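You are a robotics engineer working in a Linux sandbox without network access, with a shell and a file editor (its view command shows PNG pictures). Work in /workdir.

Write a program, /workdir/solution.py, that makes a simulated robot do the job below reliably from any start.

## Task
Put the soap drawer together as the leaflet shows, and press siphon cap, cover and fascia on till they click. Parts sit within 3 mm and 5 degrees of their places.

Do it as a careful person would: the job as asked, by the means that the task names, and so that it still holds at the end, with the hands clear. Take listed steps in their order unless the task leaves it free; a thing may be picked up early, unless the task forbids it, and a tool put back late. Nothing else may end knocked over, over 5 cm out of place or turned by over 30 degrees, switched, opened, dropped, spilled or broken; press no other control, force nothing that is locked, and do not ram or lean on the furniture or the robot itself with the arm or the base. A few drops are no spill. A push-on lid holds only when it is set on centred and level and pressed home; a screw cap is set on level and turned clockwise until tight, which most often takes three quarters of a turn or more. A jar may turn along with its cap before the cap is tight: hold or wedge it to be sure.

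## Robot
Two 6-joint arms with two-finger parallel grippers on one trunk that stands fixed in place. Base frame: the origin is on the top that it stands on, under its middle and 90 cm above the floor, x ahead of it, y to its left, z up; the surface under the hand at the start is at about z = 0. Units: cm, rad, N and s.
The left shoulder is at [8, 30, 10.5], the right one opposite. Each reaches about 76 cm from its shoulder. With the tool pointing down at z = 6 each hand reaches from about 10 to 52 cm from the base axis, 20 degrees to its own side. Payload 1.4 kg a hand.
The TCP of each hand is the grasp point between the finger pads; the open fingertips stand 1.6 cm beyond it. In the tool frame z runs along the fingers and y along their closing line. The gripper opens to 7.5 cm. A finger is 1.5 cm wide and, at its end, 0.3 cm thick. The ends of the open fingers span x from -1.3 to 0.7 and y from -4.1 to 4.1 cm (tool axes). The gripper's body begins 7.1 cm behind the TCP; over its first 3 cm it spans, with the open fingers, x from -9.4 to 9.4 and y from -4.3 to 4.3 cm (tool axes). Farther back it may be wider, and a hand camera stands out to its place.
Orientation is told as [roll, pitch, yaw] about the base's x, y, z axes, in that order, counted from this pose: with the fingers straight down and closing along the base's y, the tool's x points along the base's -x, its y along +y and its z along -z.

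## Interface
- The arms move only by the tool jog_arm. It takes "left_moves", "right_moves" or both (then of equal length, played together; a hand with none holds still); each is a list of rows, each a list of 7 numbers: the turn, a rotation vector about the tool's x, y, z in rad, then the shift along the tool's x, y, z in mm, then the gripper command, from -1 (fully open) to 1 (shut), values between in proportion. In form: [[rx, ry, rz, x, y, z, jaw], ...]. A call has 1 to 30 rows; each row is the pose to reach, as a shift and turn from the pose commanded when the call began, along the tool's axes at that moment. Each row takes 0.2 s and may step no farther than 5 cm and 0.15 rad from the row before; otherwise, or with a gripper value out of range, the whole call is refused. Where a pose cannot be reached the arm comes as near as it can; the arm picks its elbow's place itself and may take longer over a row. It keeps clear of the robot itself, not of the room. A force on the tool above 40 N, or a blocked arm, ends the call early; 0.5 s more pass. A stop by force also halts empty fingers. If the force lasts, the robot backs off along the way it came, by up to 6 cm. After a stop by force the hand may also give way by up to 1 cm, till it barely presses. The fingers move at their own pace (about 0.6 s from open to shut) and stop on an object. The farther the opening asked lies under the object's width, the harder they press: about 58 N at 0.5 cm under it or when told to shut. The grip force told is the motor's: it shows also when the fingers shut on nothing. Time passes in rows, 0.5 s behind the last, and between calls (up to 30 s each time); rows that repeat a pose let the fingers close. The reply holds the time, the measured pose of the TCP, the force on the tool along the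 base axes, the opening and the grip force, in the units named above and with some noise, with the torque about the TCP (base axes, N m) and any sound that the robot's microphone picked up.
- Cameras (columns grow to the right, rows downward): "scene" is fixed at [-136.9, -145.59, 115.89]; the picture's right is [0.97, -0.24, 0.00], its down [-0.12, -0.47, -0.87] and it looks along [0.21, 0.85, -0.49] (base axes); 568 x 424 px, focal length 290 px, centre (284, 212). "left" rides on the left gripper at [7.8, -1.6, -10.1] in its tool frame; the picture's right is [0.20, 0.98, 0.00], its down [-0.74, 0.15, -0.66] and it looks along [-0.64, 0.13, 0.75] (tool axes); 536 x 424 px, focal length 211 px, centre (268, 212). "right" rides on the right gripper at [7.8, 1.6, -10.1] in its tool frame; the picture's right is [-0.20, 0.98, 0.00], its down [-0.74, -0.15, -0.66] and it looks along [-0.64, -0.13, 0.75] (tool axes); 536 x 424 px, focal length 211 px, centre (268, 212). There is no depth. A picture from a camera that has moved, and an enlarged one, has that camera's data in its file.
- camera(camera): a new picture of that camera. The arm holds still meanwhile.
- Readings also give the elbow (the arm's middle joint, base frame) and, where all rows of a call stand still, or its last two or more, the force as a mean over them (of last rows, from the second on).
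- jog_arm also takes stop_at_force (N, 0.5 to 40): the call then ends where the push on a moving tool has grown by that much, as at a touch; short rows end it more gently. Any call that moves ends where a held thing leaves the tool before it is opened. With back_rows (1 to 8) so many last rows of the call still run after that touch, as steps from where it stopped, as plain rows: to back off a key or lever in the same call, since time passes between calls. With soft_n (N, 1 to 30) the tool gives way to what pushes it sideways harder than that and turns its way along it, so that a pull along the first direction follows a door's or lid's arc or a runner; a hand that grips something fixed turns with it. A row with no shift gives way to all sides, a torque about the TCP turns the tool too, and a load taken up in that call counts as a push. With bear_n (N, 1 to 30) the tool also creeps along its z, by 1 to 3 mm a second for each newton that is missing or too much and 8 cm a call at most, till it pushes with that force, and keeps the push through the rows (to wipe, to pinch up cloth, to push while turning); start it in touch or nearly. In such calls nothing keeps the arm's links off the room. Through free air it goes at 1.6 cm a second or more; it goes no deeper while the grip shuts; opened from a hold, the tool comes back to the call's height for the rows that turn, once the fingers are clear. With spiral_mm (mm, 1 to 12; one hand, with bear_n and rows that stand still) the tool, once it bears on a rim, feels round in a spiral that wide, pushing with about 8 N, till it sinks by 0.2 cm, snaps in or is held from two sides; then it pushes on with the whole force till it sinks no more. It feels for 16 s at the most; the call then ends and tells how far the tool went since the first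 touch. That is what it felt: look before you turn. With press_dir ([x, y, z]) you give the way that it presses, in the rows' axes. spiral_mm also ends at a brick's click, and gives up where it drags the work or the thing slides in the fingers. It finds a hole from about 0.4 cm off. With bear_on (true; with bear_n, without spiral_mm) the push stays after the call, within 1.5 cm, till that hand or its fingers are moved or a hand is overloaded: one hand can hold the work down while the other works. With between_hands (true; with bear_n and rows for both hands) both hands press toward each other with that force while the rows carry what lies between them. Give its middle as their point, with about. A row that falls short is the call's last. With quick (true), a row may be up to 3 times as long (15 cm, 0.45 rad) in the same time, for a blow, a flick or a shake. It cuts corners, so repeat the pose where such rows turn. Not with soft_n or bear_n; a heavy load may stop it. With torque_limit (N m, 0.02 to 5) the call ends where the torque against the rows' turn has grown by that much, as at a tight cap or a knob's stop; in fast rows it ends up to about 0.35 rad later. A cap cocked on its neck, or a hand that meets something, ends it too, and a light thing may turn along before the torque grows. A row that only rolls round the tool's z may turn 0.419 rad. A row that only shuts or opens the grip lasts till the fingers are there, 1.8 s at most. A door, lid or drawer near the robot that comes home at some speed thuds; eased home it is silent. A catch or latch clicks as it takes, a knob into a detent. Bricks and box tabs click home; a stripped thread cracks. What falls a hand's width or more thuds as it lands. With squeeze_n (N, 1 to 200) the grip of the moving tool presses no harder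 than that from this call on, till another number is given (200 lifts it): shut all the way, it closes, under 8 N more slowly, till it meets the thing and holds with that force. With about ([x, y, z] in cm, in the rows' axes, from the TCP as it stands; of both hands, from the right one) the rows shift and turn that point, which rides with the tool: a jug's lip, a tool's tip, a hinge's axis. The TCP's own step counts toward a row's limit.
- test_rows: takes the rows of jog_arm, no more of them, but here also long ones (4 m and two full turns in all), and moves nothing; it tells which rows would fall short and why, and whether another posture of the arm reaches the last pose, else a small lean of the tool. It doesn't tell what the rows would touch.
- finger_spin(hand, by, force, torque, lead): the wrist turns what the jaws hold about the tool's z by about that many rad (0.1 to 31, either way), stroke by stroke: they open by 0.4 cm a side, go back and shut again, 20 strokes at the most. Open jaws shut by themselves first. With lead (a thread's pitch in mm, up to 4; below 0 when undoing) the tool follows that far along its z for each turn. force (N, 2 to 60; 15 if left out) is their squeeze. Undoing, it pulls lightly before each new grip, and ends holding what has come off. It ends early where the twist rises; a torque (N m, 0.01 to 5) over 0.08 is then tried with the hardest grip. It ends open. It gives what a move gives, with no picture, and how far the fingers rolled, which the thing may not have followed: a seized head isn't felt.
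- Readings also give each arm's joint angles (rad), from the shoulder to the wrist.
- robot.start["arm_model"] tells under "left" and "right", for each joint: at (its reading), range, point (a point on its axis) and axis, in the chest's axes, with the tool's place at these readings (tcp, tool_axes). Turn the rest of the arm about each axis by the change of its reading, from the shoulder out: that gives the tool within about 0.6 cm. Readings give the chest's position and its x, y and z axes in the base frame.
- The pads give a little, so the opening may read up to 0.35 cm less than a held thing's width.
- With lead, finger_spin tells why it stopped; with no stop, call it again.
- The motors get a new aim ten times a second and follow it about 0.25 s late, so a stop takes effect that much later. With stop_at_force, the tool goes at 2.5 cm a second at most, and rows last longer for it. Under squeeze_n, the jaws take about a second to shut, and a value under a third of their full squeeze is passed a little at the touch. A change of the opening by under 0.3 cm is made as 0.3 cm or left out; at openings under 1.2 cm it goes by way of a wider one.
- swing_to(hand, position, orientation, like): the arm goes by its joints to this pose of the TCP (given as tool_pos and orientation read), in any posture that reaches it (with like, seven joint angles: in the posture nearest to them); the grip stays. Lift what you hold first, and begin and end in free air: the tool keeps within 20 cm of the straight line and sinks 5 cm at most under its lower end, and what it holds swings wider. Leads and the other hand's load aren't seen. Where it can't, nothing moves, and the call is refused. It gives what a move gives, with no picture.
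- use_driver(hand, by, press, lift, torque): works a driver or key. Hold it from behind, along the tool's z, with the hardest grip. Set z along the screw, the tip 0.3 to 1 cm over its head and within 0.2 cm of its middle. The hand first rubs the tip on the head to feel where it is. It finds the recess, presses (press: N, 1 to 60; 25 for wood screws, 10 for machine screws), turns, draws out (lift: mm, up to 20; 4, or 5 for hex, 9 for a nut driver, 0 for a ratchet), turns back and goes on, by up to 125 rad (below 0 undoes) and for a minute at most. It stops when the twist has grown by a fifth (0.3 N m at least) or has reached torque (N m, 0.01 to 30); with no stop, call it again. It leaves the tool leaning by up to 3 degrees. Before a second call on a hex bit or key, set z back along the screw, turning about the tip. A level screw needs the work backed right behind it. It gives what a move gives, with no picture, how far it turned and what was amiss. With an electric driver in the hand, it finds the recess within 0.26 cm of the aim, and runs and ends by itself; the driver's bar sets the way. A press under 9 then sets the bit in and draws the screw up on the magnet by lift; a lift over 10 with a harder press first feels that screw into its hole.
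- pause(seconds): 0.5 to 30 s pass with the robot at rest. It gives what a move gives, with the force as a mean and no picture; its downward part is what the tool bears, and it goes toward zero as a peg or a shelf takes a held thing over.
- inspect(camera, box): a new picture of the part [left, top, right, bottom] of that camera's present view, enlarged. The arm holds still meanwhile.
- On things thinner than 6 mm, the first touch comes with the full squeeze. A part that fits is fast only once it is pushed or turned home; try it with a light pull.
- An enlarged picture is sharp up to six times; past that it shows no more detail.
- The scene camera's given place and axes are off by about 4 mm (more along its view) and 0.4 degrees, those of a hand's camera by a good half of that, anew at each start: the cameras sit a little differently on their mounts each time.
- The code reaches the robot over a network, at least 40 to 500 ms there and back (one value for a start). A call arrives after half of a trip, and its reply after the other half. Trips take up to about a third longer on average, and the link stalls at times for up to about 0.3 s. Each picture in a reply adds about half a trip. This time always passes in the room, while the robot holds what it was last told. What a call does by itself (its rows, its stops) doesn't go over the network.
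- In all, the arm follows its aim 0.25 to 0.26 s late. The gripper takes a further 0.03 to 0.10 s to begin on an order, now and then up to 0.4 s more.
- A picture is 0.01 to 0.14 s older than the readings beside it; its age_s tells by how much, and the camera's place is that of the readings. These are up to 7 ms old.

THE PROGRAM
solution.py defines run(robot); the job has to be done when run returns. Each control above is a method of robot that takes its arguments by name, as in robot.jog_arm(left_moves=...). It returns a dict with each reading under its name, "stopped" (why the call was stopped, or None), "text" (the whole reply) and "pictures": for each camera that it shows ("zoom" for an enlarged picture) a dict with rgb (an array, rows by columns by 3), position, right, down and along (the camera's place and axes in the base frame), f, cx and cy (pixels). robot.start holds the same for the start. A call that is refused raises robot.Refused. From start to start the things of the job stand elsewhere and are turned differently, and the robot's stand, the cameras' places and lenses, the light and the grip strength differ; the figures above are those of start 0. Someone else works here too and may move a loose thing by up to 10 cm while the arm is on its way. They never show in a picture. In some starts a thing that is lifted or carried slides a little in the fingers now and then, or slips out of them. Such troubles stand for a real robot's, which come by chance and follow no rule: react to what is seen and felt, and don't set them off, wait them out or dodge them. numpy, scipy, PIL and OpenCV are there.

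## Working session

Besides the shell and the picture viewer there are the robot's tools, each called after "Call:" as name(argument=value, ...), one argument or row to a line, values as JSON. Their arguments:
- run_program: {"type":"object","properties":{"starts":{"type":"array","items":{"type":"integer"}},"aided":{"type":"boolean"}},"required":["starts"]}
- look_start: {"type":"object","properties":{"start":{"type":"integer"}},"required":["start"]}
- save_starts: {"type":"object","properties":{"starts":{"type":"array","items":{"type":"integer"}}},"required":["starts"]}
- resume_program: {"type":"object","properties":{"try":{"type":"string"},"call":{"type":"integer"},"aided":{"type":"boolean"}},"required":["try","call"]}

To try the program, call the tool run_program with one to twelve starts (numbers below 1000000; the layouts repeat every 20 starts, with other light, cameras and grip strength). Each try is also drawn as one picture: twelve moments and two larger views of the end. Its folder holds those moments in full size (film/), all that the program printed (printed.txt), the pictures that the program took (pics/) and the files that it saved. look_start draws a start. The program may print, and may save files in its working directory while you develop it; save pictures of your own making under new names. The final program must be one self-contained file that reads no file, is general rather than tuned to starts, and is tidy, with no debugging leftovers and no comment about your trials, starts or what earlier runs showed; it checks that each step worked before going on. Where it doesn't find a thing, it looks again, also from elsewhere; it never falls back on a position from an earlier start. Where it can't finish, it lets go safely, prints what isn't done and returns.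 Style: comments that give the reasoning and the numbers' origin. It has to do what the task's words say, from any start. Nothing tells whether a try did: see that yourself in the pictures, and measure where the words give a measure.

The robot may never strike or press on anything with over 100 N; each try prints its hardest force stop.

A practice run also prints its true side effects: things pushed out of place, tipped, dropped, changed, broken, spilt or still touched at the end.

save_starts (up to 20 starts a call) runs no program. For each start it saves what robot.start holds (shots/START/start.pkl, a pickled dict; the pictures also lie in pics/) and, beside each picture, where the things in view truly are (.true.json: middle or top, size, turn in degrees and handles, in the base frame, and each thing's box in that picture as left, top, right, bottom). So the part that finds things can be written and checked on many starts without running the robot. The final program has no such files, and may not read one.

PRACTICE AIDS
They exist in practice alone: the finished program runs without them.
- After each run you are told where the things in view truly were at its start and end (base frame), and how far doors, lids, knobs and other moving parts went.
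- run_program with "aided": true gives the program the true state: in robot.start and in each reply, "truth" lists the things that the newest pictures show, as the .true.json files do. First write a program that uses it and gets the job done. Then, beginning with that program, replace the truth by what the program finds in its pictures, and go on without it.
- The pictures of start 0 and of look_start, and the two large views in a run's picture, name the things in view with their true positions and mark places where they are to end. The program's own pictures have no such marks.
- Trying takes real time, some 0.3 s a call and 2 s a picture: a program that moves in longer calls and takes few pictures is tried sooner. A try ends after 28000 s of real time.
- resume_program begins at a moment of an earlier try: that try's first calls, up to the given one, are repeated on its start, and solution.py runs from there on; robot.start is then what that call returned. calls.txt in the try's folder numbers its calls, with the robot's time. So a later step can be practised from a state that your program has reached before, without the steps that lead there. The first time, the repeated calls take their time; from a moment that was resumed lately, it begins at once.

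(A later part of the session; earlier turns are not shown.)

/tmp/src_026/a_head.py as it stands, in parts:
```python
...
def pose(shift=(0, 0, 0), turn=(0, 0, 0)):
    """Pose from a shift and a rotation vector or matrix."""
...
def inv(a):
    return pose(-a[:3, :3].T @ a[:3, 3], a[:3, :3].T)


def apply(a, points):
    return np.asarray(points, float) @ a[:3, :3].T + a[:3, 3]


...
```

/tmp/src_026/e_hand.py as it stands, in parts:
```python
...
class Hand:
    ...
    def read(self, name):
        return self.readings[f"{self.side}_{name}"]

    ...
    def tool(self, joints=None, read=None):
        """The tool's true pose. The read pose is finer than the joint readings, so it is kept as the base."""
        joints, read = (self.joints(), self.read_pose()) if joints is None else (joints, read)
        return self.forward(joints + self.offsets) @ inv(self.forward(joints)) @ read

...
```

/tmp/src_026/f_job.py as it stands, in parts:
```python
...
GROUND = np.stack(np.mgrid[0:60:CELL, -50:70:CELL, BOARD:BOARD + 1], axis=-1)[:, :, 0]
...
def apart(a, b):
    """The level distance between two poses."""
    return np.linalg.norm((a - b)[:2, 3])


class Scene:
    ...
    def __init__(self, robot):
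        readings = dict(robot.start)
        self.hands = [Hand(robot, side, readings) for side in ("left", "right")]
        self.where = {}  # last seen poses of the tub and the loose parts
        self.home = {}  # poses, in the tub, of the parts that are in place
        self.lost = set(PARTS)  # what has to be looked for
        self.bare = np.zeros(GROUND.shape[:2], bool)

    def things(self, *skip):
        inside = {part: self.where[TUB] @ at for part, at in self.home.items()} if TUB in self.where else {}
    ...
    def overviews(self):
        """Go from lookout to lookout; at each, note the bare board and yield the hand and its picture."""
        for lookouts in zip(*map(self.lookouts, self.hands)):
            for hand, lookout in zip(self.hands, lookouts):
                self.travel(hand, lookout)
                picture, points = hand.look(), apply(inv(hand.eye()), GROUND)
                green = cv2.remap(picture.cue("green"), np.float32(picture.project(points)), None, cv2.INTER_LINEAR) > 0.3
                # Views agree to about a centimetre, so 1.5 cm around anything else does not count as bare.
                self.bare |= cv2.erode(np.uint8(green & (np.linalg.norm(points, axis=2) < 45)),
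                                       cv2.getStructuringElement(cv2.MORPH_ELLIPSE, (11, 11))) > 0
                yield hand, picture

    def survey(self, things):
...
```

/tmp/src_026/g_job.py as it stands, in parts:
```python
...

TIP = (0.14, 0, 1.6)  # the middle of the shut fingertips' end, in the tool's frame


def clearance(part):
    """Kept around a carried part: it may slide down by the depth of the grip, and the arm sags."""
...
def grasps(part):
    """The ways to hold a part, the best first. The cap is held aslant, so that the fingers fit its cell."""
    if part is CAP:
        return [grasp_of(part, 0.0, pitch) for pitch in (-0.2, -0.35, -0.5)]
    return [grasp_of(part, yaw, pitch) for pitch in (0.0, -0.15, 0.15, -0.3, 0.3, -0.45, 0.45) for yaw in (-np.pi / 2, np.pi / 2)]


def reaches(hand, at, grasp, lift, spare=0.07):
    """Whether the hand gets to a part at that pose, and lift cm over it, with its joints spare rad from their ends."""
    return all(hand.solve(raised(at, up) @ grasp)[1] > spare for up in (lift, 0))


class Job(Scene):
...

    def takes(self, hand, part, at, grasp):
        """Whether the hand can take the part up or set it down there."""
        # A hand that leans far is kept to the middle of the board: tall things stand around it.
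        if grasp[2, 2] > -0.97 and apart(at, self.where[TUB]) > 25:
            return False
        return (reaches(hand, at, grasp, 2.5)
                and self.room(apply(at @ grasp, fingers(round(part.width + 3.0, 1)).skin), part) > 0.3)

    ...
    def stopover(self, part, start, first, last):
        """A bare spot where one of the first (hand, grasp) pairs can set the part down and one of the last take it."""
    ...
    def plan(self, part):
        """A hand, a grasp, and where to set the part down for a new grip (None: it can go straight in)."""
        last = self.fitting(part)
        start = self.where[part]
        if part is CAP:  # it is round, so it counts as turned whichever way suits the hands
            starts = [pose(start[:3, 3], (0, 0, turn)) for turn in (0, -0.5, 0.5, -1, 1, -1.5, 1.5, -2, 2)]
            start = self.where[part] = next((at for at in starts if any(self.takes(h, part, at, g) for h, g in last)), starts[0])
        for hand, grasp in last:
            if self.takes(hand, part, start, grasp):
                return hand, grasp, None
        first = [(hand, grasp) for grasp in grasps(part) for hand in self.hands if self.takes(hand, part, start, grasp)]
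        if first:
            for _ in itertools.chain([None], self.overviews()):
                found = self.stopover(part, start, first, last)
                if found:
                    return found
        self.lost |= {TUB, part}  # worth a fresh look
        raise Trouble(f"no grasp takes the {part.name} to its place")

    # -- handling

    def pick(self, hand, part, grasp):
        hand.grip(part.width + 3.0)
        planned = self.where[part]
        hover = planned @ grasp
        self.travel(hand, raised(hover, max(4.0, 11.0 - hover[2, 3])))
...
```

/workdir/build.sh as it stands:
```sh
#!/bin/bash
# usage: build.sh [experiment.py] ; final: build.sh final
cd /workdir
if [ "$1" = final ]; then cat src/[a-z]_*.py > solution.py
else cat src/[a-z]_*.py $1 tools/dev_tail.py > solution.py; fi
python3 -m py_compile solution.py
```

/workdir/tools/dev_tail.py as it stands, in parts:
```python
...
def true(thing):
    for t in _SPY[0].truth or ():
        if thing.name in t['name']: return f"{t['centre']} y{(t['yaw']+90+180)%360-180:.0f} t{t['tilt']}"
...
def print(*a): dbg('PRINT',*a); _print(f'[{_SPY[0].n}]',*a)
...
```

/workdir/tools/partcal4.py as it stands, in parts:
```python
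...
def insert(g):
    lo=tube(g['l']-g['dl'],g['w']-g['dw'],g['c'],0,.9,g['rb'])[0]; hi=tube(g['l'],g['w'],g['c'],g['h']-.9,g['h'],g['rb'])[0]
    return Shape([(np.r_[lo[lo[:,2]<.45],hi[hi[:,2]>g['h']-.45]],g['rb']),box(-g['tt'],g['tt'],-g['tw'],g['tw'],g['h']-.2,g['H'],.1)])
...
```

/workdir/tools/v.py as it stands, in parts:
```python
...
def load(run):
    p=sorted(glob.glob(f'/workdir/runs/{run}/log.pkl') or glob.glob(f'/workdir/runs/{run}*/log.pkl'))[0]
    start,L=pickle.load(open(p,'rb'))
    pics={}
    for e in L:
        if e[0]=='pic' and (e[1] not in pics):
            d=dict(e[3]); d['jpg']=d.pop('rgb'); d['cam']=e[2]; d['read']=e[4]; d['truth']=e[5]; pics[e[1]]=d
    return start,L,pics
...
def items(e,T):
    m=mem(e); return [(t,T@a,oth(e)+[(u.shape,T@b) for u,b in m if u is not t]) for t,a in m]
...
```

View /workdir/view/a.png

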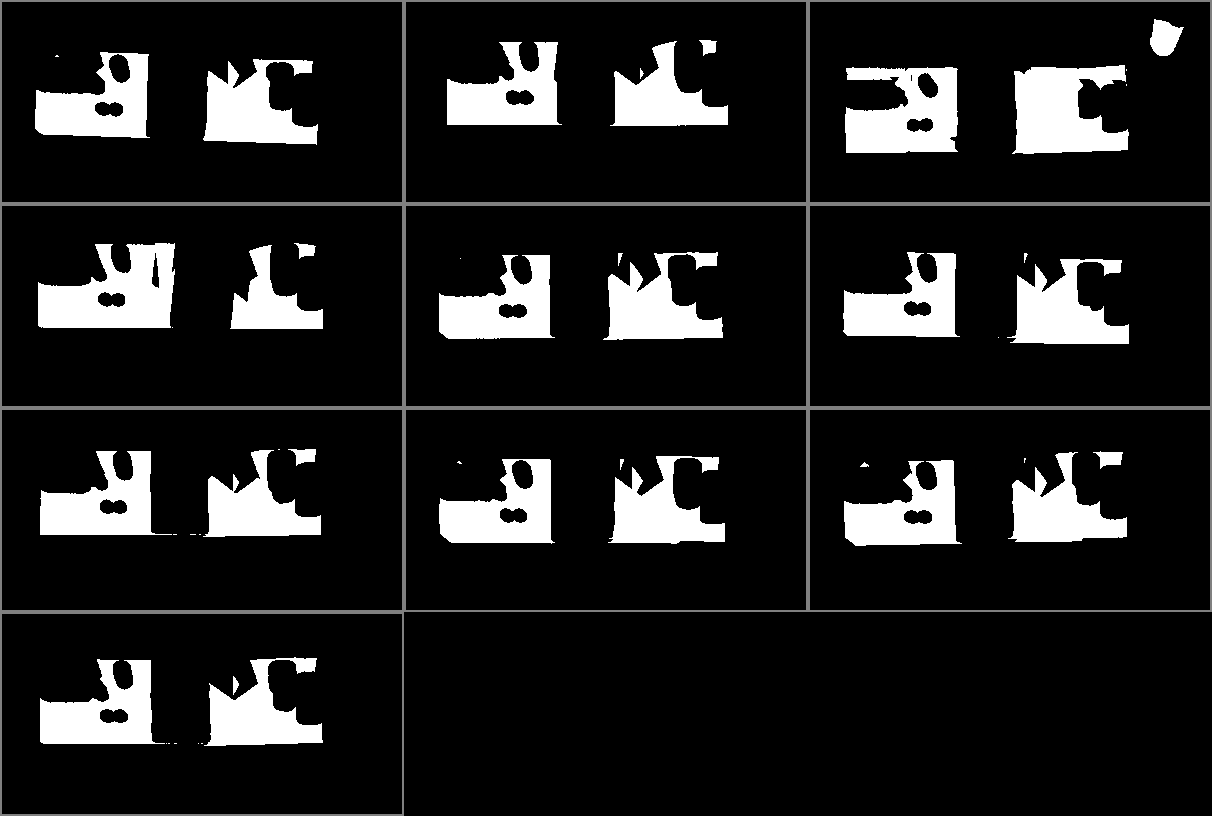

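```bash
cd /workdir && python3 - <<'EOF'
import re
def sub(f,a,b):
    s=open(f).read(); assert s.count(a)==1,(f,a,s.count(a)); open(f,'w').write(s.replace(a,b))
f='src/f_job.py'
sub(f,'''        self.bare = np.zeros(GROUND.shape[:2], bool)
''','''        self.bare = np.zeros(GROUND.shape[:2], bool)
        self.ends = (0, 0)  # the y of the bare board's two ends
''')
sub(f,'''                yield hand, picture
''','''                # Only its front half counts: a green thing that stands behind it would lengthen it.
                front = GROUND[self.bare & (GROUND[..., 0] < self.where[TUB][0, 3]), 1]
                self.ends = (front.min(initial=0), front.max(initial=0))
                yield hand, picture
''')
f='src/g_job.py'
sub(f,'''TIP = (0.14, 0, 1.6)  # the middle of the shut fingertips' end, in the tool's frame
''','''TIP = (0.14, 0, 1.6)  # the middle of the shut fingertips' end, in the tool's frame
BODY = list(itertools.product((-9.4, 9.4), (-4.3, 4.3), (-7.1, -10.1)))  # corners of the gripper's body
OVERHANG = 3.5  # of that body over the bare board's ends, which are reckoned 1.5 cm short
''')
sub(f,'''    def takes(self, hand, part, at, grasp):
        """Whether the hand can take the part up or set it down there."""
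        # A hand that leans far is kept to the middle of the board: tall things stand around it.
        if grasp[2, 2] > -0.97 and apart(at, self.where[TUB]) > 25:
            return False
        return (reaches(hand, at, grasp, 2.5)
''','''    def takes(self, hand, part, at, grasp, overhang=OVERHANG):
        """Whether the hand can take the part up or set it down there."""
        # Only the board is known to bear nothing tall, so near its ends the hand has to lean inward.
        body = apply(at @ grasp, BODY)[:, 1]
        return (max(self.ends[0] - body.min(), body.max() - self.ends[1]) < overhang and reaches(hand, at, grasp, 2.5)
''')
sub(f,'''        for hand, grasp in last:
            if self.takes(hand, part, start, grasp):
                return hand, grasp, None
        first = [(hand, grasp) for grasp in grasps(part) for hand in self.hands if self.takes(hand, part, start, grasp)]
        if first:
            for _ in itertools.chain([None], self.overviews()):
                found = self.stopover(part, start, first, last)
                if found:
                    return found
''','''        for _ in itertools.chain([None], self.overviews()):
            for overhang in (OVERHANG, OVERHANG + 1.5, OVERHANG + 3, np.inf):  # no more than it takes
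                for hand, grasp in last:
                    if self.takes(hand, part, start, grasp, overhang):
                        return hand, grasp, None
                first = [(hand, grasp) for grasp in grasps(part) for hand in self.hands
                         if self.takes(hand, part, start, grasp, overhang)]
                found = first and self.stopover(part, start, first, last)
                if found:
                    return found
            if not first:  # more bare board would not help
                break
''')
EOF
cat > /tmp/exp87.py <<'EOF'

_survey0=Job.survey
def _survey(self,things):
    if things is PARTS:
        self.home[CAP]=CAP.place; self.clicked.add(CAP); self.lost.discard(CAP)
    return _survey0(self,things)
Job.survey=_survey
EOF
./build.sh && cat > /tmp/plan87.py <<'EOF'
import sys,pickle,time,json,glob; sys.path.insert(0,'/workdir/tools')
from v import *
for s in range(20):
    st=pickle.load(open(f'/workdir/shots/{s}/start.pkl','rb'))
    class R:
        start=st
        class Refused(Exception): pass
    job=Job(R); T={}
    for f in glob.glob(f'/workdir/shots/{s}/pics/*.true.json'):
        for t in json.load(open(f))['things']: T[t['name']]=t
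    def P(t): return pose((*t['centre'][:2],BOARD),(0,0,np.radians(t['yaw']+90)))
    B=P(T['green project board']); g=apply(inv(B),GROUND)
    job.bare=(abs(g[...,0])<13)&(abs(g[...,1])<42.4)
    for th in (TUB,*PARTS):
        t=[v for n,v in T.items() if th.name in n]
        if t: job.where[th]=P(t[0])
    front=GROUND[job.bare&(GROUND[...,0]<job.where[TUB][0,3]),1]; job.ends=(front.min(),front.max())
    job.overviews=lambda: iter(())
    out=[]
    for part,d in ((COVER,(0,0)),(COVER,(6,-1)),(COVER,(7,-3)),(INSERT,(0,0)),(FASCIA,(0,0)),(FASCIA,(6,3))):
        w=job.where[part]; job.where[part]=pose((*d,0))@w; t0=time.time()
        try:
            h,g,sp=job.plan(part); tool=job.where[part]@g; b=apply(tool,BODY)[:,1]
            out.append(f"{h.side[0]} cam{np.sign(tool[1,0]):+.0f} lean{-tool[1,2]:+.2f} oh{max(job.ends[0]-b.min(),b.max()-job.ends[1]):.1f} {'-' if sp is None else 'S'} {time.time()-t0:.0f}s")
        except Trouble as e: out.append('FAIL')
        job.where[part]=w
    print(s,' | '.join(out),flush=True)
EOF
python3 /tmp/plan87.py
```

```text
0 r cam+1 lean+0.30 oh2.9 S 1s | r cam+1 lean+0.43 oh2.3 S 1s | r cam+1 lean+0.43 oh4.3 S 1s | r cam-1 lean-0.30 oh1.2 - 0s | l cam+1 lean-0.00 oh-1.2 - 0s | l cam+1 lean-0.00 oh1.8 - 0s
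1 r cam+1 lean+0.30 oh2.9 S 1s | r cam+1 lean+0.43 oh2.2 S 1s | r cam+1 lean+0.43 oh4.2 S 1s | r cam-1 lean-0.30 oh1.2 - 0s | l cam+1 lean-0.15 oh-3.1 - 0s | l cam-1 lean-0.00 oh1.1 S 1s
2 r cam+1 lean+0.30 oh2.7 S 1s | r cam+1 lean+0.43 oh2.1 S 1s | r cam+1 lean+0.43 oh4.1 S 1s | r cam-1 lean-0.43 oh2.1 - 0s | l cam+1 lean-0.00 oh-1.3 - 0s | l cam+1 lean-0.00 oh1.7 - 0s
3 r cam+1 lean+0.30 oh2.7 S 1s | r cam+1 lean+0.43 oh2.1 S 1s | r cam+1 lean+0.43 oh4.1 S 1s | r cam-1 lean-0.30 oh1.0 - 0s | l cam-1 lean+0.30 oh1.4 - 0s | l cam-1 lean-0.00 oh1.5 S 1s
4 r cam+1 lean+0.30 oh2.7 S 1s | r cam+1 lean+0.43 oh2.1 S 1s | r cam+1 lean+0.43 oh4.1 S 1s | r cam-1 lean-0.43 oh2.1 - 0s | l cam+1 lean-0.00 oh-1.3 - 0s | l cam+1 lean-0.00 oh1.7 - 0s
5 r cam+1 lean+0.30 oh2.8 S 1s | r cam+1 lean+0.43 oh2.2 S 1s | r cam+1 lean+0.43 oh4.2 S 1s | l cam+1 lean+0.43 oh-6.2 - 0s | l cam+1 lean-0.15 oh-2.6 - 0s | l cam+1 lean-0.15 oh0.4 - 0s
6 r cam+1 lean+0.30 oh2.9 S 1s | r cam+1 lean+0.43 oh2.3 S 1s | r cam+1 lean+0.43 oh4.3 S 1s | l cam+1 lean+0.43 oh-6.3 - 0s | l cam+1 lean-0.15 oh-2.7 - 0s | l cam+1 lean-0.15 oh0.3 - 0s
7 r cam+1 lean+0.30 oh2.7 S 1s | r cam+1 lean+0.43 oh2.1 S 1s | r cam+1 lean+0.43 oh4.1 S 1s | r cam-1 lean-0.43 oh2.1 - 0s | l cam+1 lean-0.00 oh-1.3 - 0s | l cam+1 lean-0.00 oh1.7 - 0s
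8 r cam+1 lean+0.30 oh2.7 S 1s | r cam+1 lean+0.43 oh2.1 S 1s | r cam+1 lean+0.43 oh4.1 S 1s | l cam+1 lean+0.43 oh-6.4 - 0s | l cam+1 lean-0.15 oh-2.8 - 0s | l cam+1 lean-0.15 oh0.2 - 0s
9 r cam+1 lean+0.30 oh2.6 S 1s | r cam+1 lean+0.43 oh2.0 S 1s | r cam+1 lean+0.43 oh4.0 S 1s | l cam+1 lean+0.43 oh-6.6 - 0s | l cam+1 lean-0.15 oh-2.5 - 0s | l cam+1 lean-0.15 oh0.5 - 0s
10 r cam+1 lean+0.30 oh2.7 S 1s | r cam+1 lean+0.43 oh2.1 S 1s | r cam+1 lean+0.43 oh4.1 S 1s | r cam-1 lean-0.43 oh2.1 - 0s | l cam+1 lean-0.00 oh-1.3 - 0s | l cam+1 lean-0.00 oh1.7 - 0s
11 r cam+1 lean+0.30 oh2.7 S 1s | r cam+1 lean+0.43 oh2.1 S 1s | r cam+1 lean+0.43 oh4.1 S 1s | r cam-1 lean-0.43 oh2.1 - 0s | l cam+1 lean-0.00 oh-1.3 - 0s | l cam+1 lean-0.00 oh1.7 - 0s
12 r cam+1 lean+0.30 oh2.7 S 1s | r cam+1 lean+0.43 oh2.1 S 1s | r cam+1 lean+0.43 oh4.1 S 1s | r cam-1 lean-0.43 oh2.1 - 0s | l cam+1 lean-0.00 oh-1.3 - 0s | l cam+1 lean-0.00 oh1.7 - 0s
13 r cam+1 lean+0.30 oh2.8 S 1s | r cam+1 lean+0.43 oh2.2 S 1s | r cam-1 lean+0.43 oh4.3 S 1s | r cam-1 lean-0.30 oh1.2 - 0s | l cam+1 lean-0.00 oh-1.4 - 0s | l cam+1 lean-0.00 oh1.6 - 0s
14 r cam+1 lean+0.30 oh2.7 S 1s | r cam+1 lean+0.43 oh2.1 S 1s | r cam+1 lean+0.43 oh4.1 S 1s | r cam-1 lean-0.30 oh1.0 - 0s | l cam+1 lean-0.15 oh-2.7 - 0s | l cam+1 lean-0.15 oh0.3 - 0s
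15 r cam+1 lean+0.30 oh2.7 S 1s | r cam+1 lean+0.43 oh2.1 S 1s | r cam+1 lean+0.43 oh4.1 S 1s | r cam-1 lean-0.43 oh2.1 - 0s | l cam+1 lean-0.00 oh-1.3 - 0s | l cam+1 lean-0.00 oh1.7 - 0s
16 r cam+1 lean+0.30 oh2.8 S 1s | r cam+1 lean+0.43 oh2.2 S 1s | r cam+1 lean+0.43 oh4.2 S 1s | r cam-1 lean-0.30 oh1.2 - 0s | l cam+1 lean-0.00 oh-1.7 - 0s | l cam+1 lean-0.00 oh1.3 - 0s
17 r cam+1 lean+0.30 oh2.8 S 1s | r cam+1 lean+0.43 oh2.2 S 1s | r cam+1 lean+0.43 oh4.2 S 1s | r cam-1 lean-0.30 oh1.1 - 0s | l cam+1 lean-0.15 oh-2.8 - 0s | l cam+1 lean-0.15 oh0.2 - 0s
18 r cam+1 lean+0.30 oh2.7 S 1s | r cam+1 lean+0.43 oh2.1 S 1s | r cam+1 lean+0.43 oh4.1 S 1s | r cam-1 lean-0.43 oh2.1 - 0s | l cam+1 lean-0.00 oh-1.3 - 0s | l cam+1 lean-0.00 oh1.7 - 0s
19 r cam+1 lean+0.30 oh2.8 S 1s | r cam+1 lean+0.43 oh2.2 S 1s | r cam+1 lean+0.43 oh4.2 S 1s | l cam+1 lean+0.43 oh-6.3 - 0s | l cam+1 lean-0.15 oh-2.5 - 0s | l cam+1 lean-0.15 oh0.5 - 0s
```

```bash
cd /workdir && python3 - <<'EOF'
def sub(f,a,b):
    s=open(f).read(); assert s.count(a)==1,(f,a,s.count(a)); open(f,'w').write(s.replace(a,b))
f='src/g_job.py'
sub(f,'''        for _ in itertools.chain([None], self.overviews()):
            for overhang in (OVERHANG, OVERHANG + 1.5, OVERHANG + 3, np.inf):  # no more than it takes
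                for hand, grasp in last:
''','''        # A part from afar is rather handed over than put in by an outstretched hand that leans over 14 degrees.
        direct = [(hand, grasp) for hand, grasp in last if grasp[2, 2] < -0.97 or apart(start, self.where[TUB]) < 25]
        for _ in itertools.chain([None], self.overviews()):
            for overhang in (OVERHANG, OVERHANG + 1.5, OVERHANG + 3, np.inf):  # no more than it takes
                for hand, grasp in direct:
''')
EOF
python3 /tmp/plan87.py | head -n 8; ./build.sh /tmp/exp87.py
```

```text
0 r cam+1 lean+0.30 oh2.9 S 1s | r cam+1 lean+0.43 oh2.3 S 1s | r cam+1 lean+0.43 oh4.3 S 1s | r cam-1 lean-0.00 oh-1.6 S 1s | l cam+1 lean-0.00 oh-1.2 - 0s | l cam+1 lean-0.00 oh1.8 - 0s
1 r cam+1 lean+0.30 oh2.9 S 1s | r cam+1 lean+0.43 oh2.2 S 1s | r cam+1 lean+0.43 oh4.2 S 1s | r cam-1 lean-0.00 oh-1.7 S 1s | l cam+1 lean-0.15 oh-3.1 - 0s | l cam-1 lean-0.00 oh1.1 S 0s
2 r cam+1 lean+0.30 oh2.7 S 1s | r cam+1 lean+0.43 oh2.1 S 1s | r cam+1 lean+0.43 oh4.1 S 1s | r cam-1 lean-0.00 oh-1.8 S 1s | l cam+1 lean-0.00 oh-1.3 - 0s | l cam+1 lean-0.00 oh1.7 - 0s
3 r cam+1 lean+0.30 oh2.7 S 1s | r cam+1 lean+0.43 oh2.1 S 1s | r cam+1 lean+0.43 oh4.1 S 1s | r cam-1 lean-0.00 oh-1.8 S 1s | l cam-1 lean-0.00 oh-1.5 S 1s | l cam-1 lean-0.00 oh1.5 S 1s
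4 r cam+1 lean+0.30 oh2.7 S 1s | r cam+1 lean+0.43 oh2.1 S 1s | r cam+1 lean+0.43 oh4.1 S 1s | r cam-1 lean-0.00 oh-1.8 S 1s | l cam+1 lean-0.00 oh-1.3 - 0s | l cam+1 lean-0.00 oh1.7 - 0s
5 r cam+1 lean+0.30 oh2.8 S 1s | r cam+1 lean+0.43 oh2.2 S 1s | r cam+1 lean+0.43 oh4.2 S 1s | r cam-1 lean-0.00 oh-1.6 S 1s | l cam+1 lean-0.15 oh-2.6 - 0s | l cam+1 lean-0.15 oh0.4 - 0s
6 r cam+1 lean+0.30 oh2.9 S 1s | r cam+1 lean+0.43 oh2.3 S 1s | r cam+1 lean+0.43 oh4.3 S 1s | r cam-1 lean-0.00 oh-1.7 S 1s | l cam+1 lean-0.15 oh-2.7 - 0s | l cam+1 lean-0.15 oh0.3 - 0s
7 r cam+1 lean+0.30 oh2.7 S 1s | r cam+1 lean+0.43 oh2.1 S 1s | r cam+1 lean+0.43 oh4.1 S 1s | r cam-1 lean-0.00 oh-1.8 S 1s | l cam+1 lean-0.00 oh-1.3 - 0s | l cam+1 lean-0.00 oh1.7 - 0sTraceback (most recent call last):
  File "/tmp/plan87.py", line 27, in <module>
    print(s,' | '.join(out),flush=True)
    ~~~~~^^^^^^^^^^^^^^^^^^^^^^^^^^^^^^
BrokenPipeError: [Errno 32] Broken pipe
Exception ignored on flushing sys.stdout:
BrokenPipeError: [Errno 32] Broken pipe
```

Call:
resume_program(
  try="026_start87",
  call=109,
  aided=true,
)

```text
start 87: the program ran to its end; ended at 128 s after 0 calls; force stops 0; side effects: none; picture: runs/034_start87/film.png
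truly, at the start (base frame, cm): soap drawer tub middle [34.3, 16.0, 4.1], turned -90.0 degrees; liquid gate middle [30.5, 36.0, 4.3], turned -90.0 degrees; bleach insert middle [36.5, -15.0, 4.2], turned -90.0 degrees; siphon cap middle [40.5, 33.0, 2.9], turned -90.0 degrees; softener cover middle [34.5, -22.5, 2.2], turned -90.0 degrees; drawer fascia middle [36.5, 47.5, 4.6], turned -90.0 degrees; green project board middle [34.5, 16.0, 1.1], turned -90.0 degrees; steamer switch middle [55.0, -30.7, 5.6], turned to -0.0 degrees (shut 0.0, open 50.0); garment steamer middle [52.2, -40.4, 11.8], turned -90.0 degrees; steamer lid middle [55.0, -36.7, 15.5], turned to -0.0 degrees (shut 0.0, open 95.0); iron heat dial middle [62.5, 33.5, 7.9], turned to 0.0 degrees (shut 0.0, open 270.0); leaflet middle [59.0, -7.8, 13.7], turned -90.0 degrees; iron middle [62.5, 35.0, 7.6], turned -90.0 degrees; lint roller middle [27.0, -40.0, 2.6], turned -85.0 degrees; steam button middle [55.0, -45.2, 15.2], slid to -0.0 (shut 0.0, open 0.3); starch spray bottle middle [48.9, 66.0, 11.6], turned -170.0 degrees
truly, at the end (base frame, cm): soap drawer tub middle [34.3, 16.0, 4.1], turned -90.0 degrees; liquid gate middle [30.5, 36.0, 4.3], turned -90.0 degrees; bleach insert middle [36.5, -15.0, 4.2], turned -90.0 degrees; siphon cap middle [34.8, 15.3, 4.6], turned -89.0 degrees; softener cover middle [40.4, -23.6, 2.2], turned -91.0 degrees; drawer fascia middle [36.5, 47.5, 4.6], turned -90.0 degrees; steamer switch middle [55.0, -30.7, 5.6], turned to -0.0 degrees (shut 0.0, open 50.0); garment steamer middle [52.2, -40.4, 11.8], turned -90.0 degrees; steamer lid middle [55.0, -36.7, 15.5], turned to -0.0 degrees (shut 0.0, open 95.0); lint roller middle [27.0, -40.0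, 2.6], turned -85.0 degrees; leaflet middle [59.0, -7.8, 13.7], turned -90.0 degrees; green project board middle [34.5, 16.0, 1.1], turned -90.0 degrees; starch spray bottle middle [48.9, 66.0, 11.6], turned -170.0 degrees; iron heat dial middle [62.5, 33.5, 7.9], turned to 0.0 degrees (shut 0.0, open 270.0); iron middle [62.5, 35.0, 7.6], turned -90.0 degrees; stain remover trigger middle [61.5, 64.7, 18.1], turned to -0.0 degrees (shut 0.0, open 20.0)
truly, parts that move: steamer switch turns from 0 (shut) to 50 (open) degrees: -0 at the start, -0 to -0 on the way, -0 at the end; steamer lid turns from 0 (shut) to 95 (open) degrees: -0 at the start, -0 to -0 on the way, -0 at the end; iron heat dial turns from 0 (shut) to 270 (open) degrees: 0 at the start, 0 to 0 on the way, 0 at the end; steam button slides from 0 (shut) to 3 (open) mm: -0 at the start, -0 to -0 on the way, -0 at the end; stain remover trigger turns from 0 (shut) to 20 (open) degrees: -0 at the start, -0 to -0 on the way, -0 at the end
[0] Traceback (most recent call last):
  File "solution.py", line 1338, in run
    try: _run(_SPY[0]); _print(_ST)
         ~~~~^^^^^^^^^
  File "solution.py", line 1245, in run
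    job = Job(robot)
  File "solution.py", line 890, in __init__
    super().__init__(robot)
    ~~~~~~~~~~~~~~~~^^^^^^^
  File "solution.py", line 667, in __init__
    self.hands = [Hand(robot, side, readings) for side in ("left", "right")]
                  ~~~~^^^^^^^^^^^^^^^^^^^^^^^
  File "solution.py", line 466, in __init__
    camera = robot.start["pictures"][side]
             ~~~~~~~~~~~~~~~~~~~~~~~^^^^^^
KeyError: 'left'
```

```bash
cd /workdir && cat > /tmp/exp87.py <<'EOF'

_survey0=Job.survey
def _survey(self,things):
    if things is PARTS:
        self.home[CAP]=CAP.place; self.clicked.add(CAP); self.lost.discard(CAP)
    return _survey0(self,things)
Job.survey=_survey
_run1=run
def run(robot):
    r=robot.jog_arm(left_moves=[[0,0,0,0,0,0,-1]]*5,right_moves=[[0,0,0,0,0,0,-1]]*5)
    robot.start.update({k:v for k,v in r.items() if k!='pictures'})
    robot.start['pictures']={s:robot.camera(camera=s)['pictures'][s] for s in ('left','right')}
    _run1(robot)
EOF
./build.sh /tmp/exp87.py
```

```text
(no output)
```

Call:
resume_program(
  try="026_start87",
  call=109,
  aided=true,
)

```text
start 87: the program ran to its end; ended at 511 s after 313 calls; force stops 0; side effects: none; picture: runs/035_start87/film.png
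truly, at the start (base frame, cm): soap drawer tub middle [34.3, 16.0, 4.1], turned -90.0 degrees; liquid gate middle [30.5, 36.0, 4.3], turned -90.0 degrees; bleach insert middle [36.5, -15.0, 4.2], turned -90.0 degrees; siphon cap middle [40.5, 33.0, 2.9], turned -90.0 degrees; softener cover middle [34.5, -22.5, 2.2], turned -90.0 degrees; drawer fascia middle [36.5, 47.5, 4.6], turned -90.0 degrees; green project board middle [34.5, 16.0, 1.1], turned -90.0 degrees; steamer switch middle [55.0, -30.7, 5.6], turned to -0.0 degrees (shut 0.0, open 50.0); garment steamer middle [52.2, -40.4, 11.8], turned -90.0 degrees; steamer lid middle [55.0, -36.7, 15.5], turned to -0.0 degrees (shut 0.0, open 95.0); iron heat dial middle [62.5, 33.5, 7.9], turned to 0.0 degrees (shut 0.0, open 270.0); leaflet middle [59.0, -7.8, 13.7], turned -90.0 degrees; iron middle [62.5, 35.0, 7.6], turned -90.0 degrees; lint roller middle [27.0, -40.0, 2.6], turned -85.0 degrees; steam button middle [55.0, -45.2, 15.2], slid to -0.0 (shut 0.0, open 0.3); starch spray bottle middle [48.9, 66.0, 11.6], turned -170.0 degrees
truly, at the end (base frame, cm): soap drawer tub middle [34.4, 16.0, 4.1], turned -90.0 degrees; liquid gate middle [39.5, 20.4, 5.6], turned -90.0 degrees; bleach insert middle [29.4, 10.8, 5.5], turned -90.0 degrees; softener cover middle [31.6, 15.3, 8.0], turned -90.0 degrees; drawer fascia middle [24.3, 16.0, 5.9], turned -90.0 degrees; lint roller middle [27.0, -40.0, 2.6], turned -85.0 degrees; garment steamer middle [52.2, -40.4, 11.8], turned -90.0 degrees; steamer lid middle [55.0, -36.7, 15.5], turned to -0.0 degrees (shut 0.0, open 95.0); steamer switch middle [55.0, -30.7, 5.6], turned to -0.0 degrees (shut 0.0, open 50.0); green project board middle [34.5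, 16.0, 1.1], turned -90.0 degrees; kitchen scale middle [33.0, -66.0, 0.9], turned -90.0 degrees; leaflet middle [59.0, -7.8, 13.7], turned -90.0 degrees
truly, parts that move: steamer switch turns from 0 (shut) to 50 (open) degrees: -0 at the start, -0 to -0 on the way, -0 at the end; steamer lid turns from 0 (shut) to 95 (open) degrees: -0 at the start, -0 to -0 on the way, -0 at the end; iron heat dial turns from 0 (shut) to 270 (open) degrees: 0 at the start, 0 to 0 on the way, 0 at the end; steam button slides from 0 (shut) to 3 (open) mm: -0 at the start, -0 to -0 on the way, -0 at the end; starch trigger turns from 0 (shut) to 20 (open) degrees: -0 at the start, -0 to -0 on the way, -0 at the end; stain remover trigger turns from 0 (shut) to 20 (open) degrees: -0 at the start, -0 to -0 on the way, -0 at the end
[55] Mishap: the siphon cap did not click.
[313] The drawer is together; cap, cover and fascia have clicked.
{'slid': 0, 'lower': 4, 'stage': 2}
```

```bash
cd /workdir && ./build.sh
```

```text
(no output)
```

Call:
run_program(
  starts=[86,83,55],
  aided=true,
)

```text
start 86: the program ran to its end; ended at 434 s after 377 calls; force stops 0; side effects: none; picture: runs/036_start86/film.png
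truly, at the start (base frame, cm): soap drawer tub middle [33.1, 16.5, 4.1], turned -91.0 degrees; liquid gate middle [29.8, 36.6, 4.3], turned -91.0 degrees; bleach insert middle [34.5, -14.5, 4.2], turned -91.0 degrees; siphon cap middle [39.7, 33.4, 2.9], turned -91.0 degrees; softener cover middle [32.3, -22.0, 2.2], turned -91.0 degrees; drawer fascia middle [36.0, 48.0, 4.6], turned -91.0 degrees; green project board middle [33.3, 16.5, 1.1], turned -91.0 degrees; steamer switch middle [55.0, -30.7, 5.6], turned to -0.0 degrees (shut 0.0, open 50.0); garment steamer middle [52.2, -40.4, 11.8], turned -90.0 degrees; steamer lid middle [55.0, -36.7, 15.5], turned to -0.0 degrees (shut 0.0, open 95.0); iron heat dial middle [62.5, 33.5, 7.9], turned to 0.0 degrees (shut 0.0, open 270.0); leaflet middle [59.0, -7.8, 13.7], turned -90.0 degrees; iron middle [62.5, 35.0, 7.6], turned -90.0 degrees; lint roller middle [27.0, -40.0, 2.6], turned -85.0 degrees; steam button middle [55.0, -45.2, 15.2], slid to -0.0 (shut 0.0, open 0.3); starch trigger middle [45.4, 65.4, 18.1], turned to -0.0 degrees (shut 0.0, open 20.0)
truly, at the end (base frame, cm): soap drawer tub middle [33.1, 16.5, 4.1], turned -91.0 degrees; liquid gate middle [38.4, 20.7, 5.6], turned -91.0 degrees; bleach insert middle [28.1, 11.6, 5.5], turned -91.0 degrees; softener cover middle [30.3, 15.9, 8.0], turned -92.0 degrees; drawer fascia middle [23.1, 16.8, 5.9], turned -91.0 degrees; lint roller middle [27.0, -40.0, 2.6], turned -85.0 degrees; garment steamer middle [52.2, -40.4, 11.8], turned -90.0 degrees; steamer lid middle [55.0, -36.7, 15.5], turned to -0.0 degrees (shut 0.0, open 95.0); steamer switch middle [55.0, -30.7, 5.6], turned to -0.0 degrees (shut 0.0, open 50.0); green project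 board middle [33.3, 16.5, 1.1], turned -91.0 degrees; leaflet middle [59.0, -7.8, 13.7], turned -90.0 degrees; iron heat dial middle [62.5, 33.5, 7.9], turned to 0.0 degrees (shut 0.0, open 270.0); kitchen scale middle [33.0, -66.0, 0.9], turned -90.0 degrees; iron middle [62.5, 35.0, 7.6], turned -90.0 degrees; stain remover trigger middle [61.5, 64.7, 18.1], turned to -0.0 degrees (shut 0.0, open 20.0)
truly, parts that move: steamer switch turns from 0 (shut) to 50 (open) degrees: -0 at the start, -0 to -0 on the way, -0 at the end; steamer lid turns from 0 (shut) to 95 (open) degrees: -0 at the start, -0 to -0 on the way, -0 at the end; iron heat dial turns from 0 (shut) to 270 (open) degrees: 0 at the start, 0 to 0 on the way, 0 at the end; steam button slides from 0 (shut) to 3 (open) mm: -0 at the start, -0 to -0 on the way, -0 at the end; starch trigger turns from 0 (shut) to 20 (open) degrees: -0 at the start, -0 to -0 on the way, -0 at the end; stain remover trigger turns from 0 (shut) to 20 (open) degrees: -0 at the start, -0 to -0 on the way, -0 at the end
[305] Mishap: the drawer fascia is not where it was.
[377] The drawer is together; cap, cover and fascia have clicked.
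{'slid': 2, 'lower': 5, 'stage': 2}

start 83: the program ran to its end; ended at 1205 s after 803 calls; force stops 0; side effects: none; picture: runs/036_start83/film.png
truly, at the start (base frame, cm): soap drawer tub middle [28.5, 16.9, 4.1], turned -90.0 degrees; liquid gate middle [24.6, 36.9, 4.3], turned -90.0 degrees; bleach insert middle [30.8, -14.1, 4.2], turned -90.0 degrees; siphon cap middle [34.7, 34.0, 2.9], turned -90.0 degrees; softener cover middle [28.8, -21.6, 2.2], turned -90.0 degrees; drawer fascia middle [30.6, 48.4, 4.6], turned -90.0 degrees; steamer switch middle [50.0, -30.7, 5.6], turned to -0.0 degrees (shut 0.0, open 50.0); steamer lid middle [50.0, -36.7, 15.5], turned to -0.0 degrees (shut 0.0, open 95.0); garment steamer middle [47.2, -40.4, 11.8], turned -90.0 degrees; leaflet middle [54.0, -7.8, 13.7], turned -90.0 degrees; clothes brush middle [26.0, 66.0, 1.8], turned -176.0 degrees; starch trigger middle [40.4, 65.4, 18.1], turned to -0.0 degrees (shut 0.0, open 20.0); starch spray bottle middle [43.9, 66.0, 11.6], turned -170.0 degrees; lint roller middle [22.0, -40.0, 2.6], turned -85.0 degrees; green project board middle [28.7, 16.9, 1.1], turned -90.0 degrees; garment steamer cord middle [63.1, -43.5, 3.8]
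truly, at the end (base frame, cm): soap drawer tub middle [28.4, 17.1, 4.1], turned -90.0 degrees; liquid gate middle [33.6, 21.4, 5.6], turned -89.0 degrees; softener cover middle [25.6, 16.3, 8.0], turned -90.0 degrees; drawer fascia middle [18.4, -1.8, 2.0], turned -131.0 degrees; lint roller middle [22.0, -40.0, 2.6], turned -85.0 degrees; garment steamer middle [47.2, -40.4, 11.8], turned -90.0 degrees; steamer lid middle [50.0, -36.7, 15.5], turned to -0.0 degrees (shut 0.0, open 95.0); steamer switch middle [50.0, -30.7, 5.6], turned to -0.0 degrees (shut 0.0, open 50.0); clothes brush middle [26.0, 66.0, 1.8], turned -176.0 degrees; starch spray bottle middle [43.9, 66.0, 11.6], turned -170.0 degrees; green project board middle [28.7, 16.9, 1.1], turned -90.0 degrees; iron heat dial middle [57.5, 33.5, 7.9], turned to 0.0 degrees (shut 0.0, open 270.0); iron middle [57.5, 35.0, 7.6], turned -90.0 degrees; leaflet middle [54.0, -7.8, 13.7], turned -90.0 degrees; kitchen scale middle [28.0, -66.0, 0.9], turned -90.0 degrees; stain remover spray bottle middle [59.9, 66.0, 11.6], turned -160.0 degrees
truly, parts that move: steamer switch turns from 0 (shut) to 50 (open) degrees: -0 at the start, -0 to -0 on the way, -0 at the end; steamer lid turns from 0 (shut) to 95 (open) degrees: -0 at the start, -0 to -0 on the way, -0 at the end; starch trigger turns from 0 (shut) to 20 (open) degrees: -0 at the start, -0 to -0 on the way, -0 at the end; stain remover trigger turns from 0 (shut) to 20 (open) degrees: -0 at the start, -0 to -0 on the way, -0 at the end; iron heat dial turns from 0 (shut) to 270 (open) degrees: 0 at the start, 0 to 0 on the way, 0 at the end; steam button slides from 0 (shut) to 3 (open) mm: -0 at the start, -0 to -0 on the way, -0 at the end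; kitchen scale tare button slides from 0 (shut) to 2 (open) mm: -0 at the start, -0 to -0 on the way, -0 at the end
[407] Mishap: the drawer fascia does not go in.
[418] Mishap: the drawer fascia is not where it was.
[434] Mishap: the drawer fascia slipped out of the left hand.
[480] Mishap: the drawer fascia is nowhere to be seen.
[527] Mishap: the drawer fascia is nowhere to be seen.
[573] Mishap: the drawer fascia is nowhere to be seen.
[619] Mishap: the drawer fascia is nowhere to be seen.
[665] Mishap: the drawer fascia is nowhere to be seen.
[710] Mishap: the drawer fascia is nowhere to be seen.
[755] Mishap: the drawer fascia is nowhere to be seen.
[802] Mishap: the drawer fascia is nowhere to be seen.
[802] Stopped: the drawer fascia can't be fitted.
[803] Not done: drawer fascia.
{'slid': 1, 'lower': 7, 'stage': 3}

start 55: the program ran to its end; ended at 526 s after 340 calls; force stops 0; side effects: none; picture: runs/036_start55/film.png
truly, at the start (base frame, cm): soap drawer tub middle [34.3, 16.0, 4.1], turned -90.0 degrees; liquid gate middle [30.5, 36.0, 4.3], turned -90.0 degrees; bleach insert middle [36.5, -15.0, 4.2], turned -90.0 degrees; siphon cap middle [40.5, 33.0, 2.9], turned -90.0 degrees; softener cover middle [34.5, -22.5, 2.2], turned -90.0 degrees; drawer fascia middle [36.5, 47.5, 4.6], turned -90.0 degrees; green project board middle [34.5, 16.0, 1.1], turned -90.0 degrees; steamer switch middle [55.0, -30.7, 5.6], turned to -0.0 degrees (shut 0.0, open 50.0); garment steamer middle [52.2, -40.4, 11.8], turned -90.0 degrees; steamer lid middle [55.0, -36.7, 15.5], turned to -0.0 degrees (shut 0.0, open 95.0); iron heat dial middle [62.5, 33.5, 7.9], turned to 0.0 degrees (shut 0.0, open 270.0); leaflet middle [59.0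, -7.8, 13.7], turned -90.0 degrees; iron middle [62.5, 35.0, 7.6], turned -90.0 degrees; lint roller middle [27.0, -40.0, 2.6], turned -85.0 degrees; steam button middle [55.0, -45.2, 15.2], slid to -0.0 (shut 0.0, open 0.3); garment steamer cord middle [68.1, -43.5, 3.8]
truly, at the end (base frame, cm): soap drawer tub middle [34.4, 16.0, 4.1], turned -90.0 degrees; liquid gate middle [39.6, 20.5, 5.6], turned -90.0 degrees; bleach insert middle [29.5, 11.0, 5.5], turned -90.0 degrees; softener cover middle [31.6, 15.3, 8.0], turned -90.0 degrees; drawer fascia middle [24.3, 16.0, 5.9], turned -90.0 degrees; lint roller middle [27.0, -40.0, 2.6], turned -85.0 degrees; clothes brush middle [31.0, 66.0, 1.8], turned -176.0 degrees; garment steamer middle [52.2, -40.4, 11.8], turned -90.0 degrees; steamer lid middle [55.0, -36.7, 15.5], turned to -0.0 degrees (shut 0.0, open 95.0); steamer switch middle [55.0, -30.7, 5.6], turned to -0.0 degrees (shut 0.0, open 50.0); green project board middle [34.5, 16.0, 1.1], turned -90.0 degrees; starch spray bottle middle [48.9, 66.0, 11.6], turned -170.0 degrees; leaflet middle [59.0, -7.8, 13.7], turned -90.0 degrees; kitchen scale middle [33.0, -66.0, 0.9], turned -90.0 degrees; iron middle [62.5, 35.0, 7.6], turned -90.0 degrees
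truly, parts that move: steamer switch turns from 0 (shut) to 50 (open) degrees: -0 at the start, -0 to -0 on the way, -0 at the end; steamer lid turns from 0 (shut) to 95 (open) degrees: -0 at the start, -0 to -0 on the way, -0 at the end; iron heat dial turns from 0 (shut) to 270 (open) degrees: 0 at the start, 0 to 0 on the way, 0 at the end; steam button slides from 0 (shut) to 3 (open) mm: -0 at the start, -0 to -0 on the way, -0 at the end; stain remover trigger turns from 0 (shut) to 20 (open) degrees: -0 at the start, -0 to -0 on the way, -0 at the end; starch trigger turns from 0 (shut) to 20 (open) degrees: -0 at the start, -0 to -0 on the way, -0 at the end
[340] The drawer is together; cap, cover and fascia have clicked.
{'slid': 0, 'lower': 5, 'stage': 2}
```

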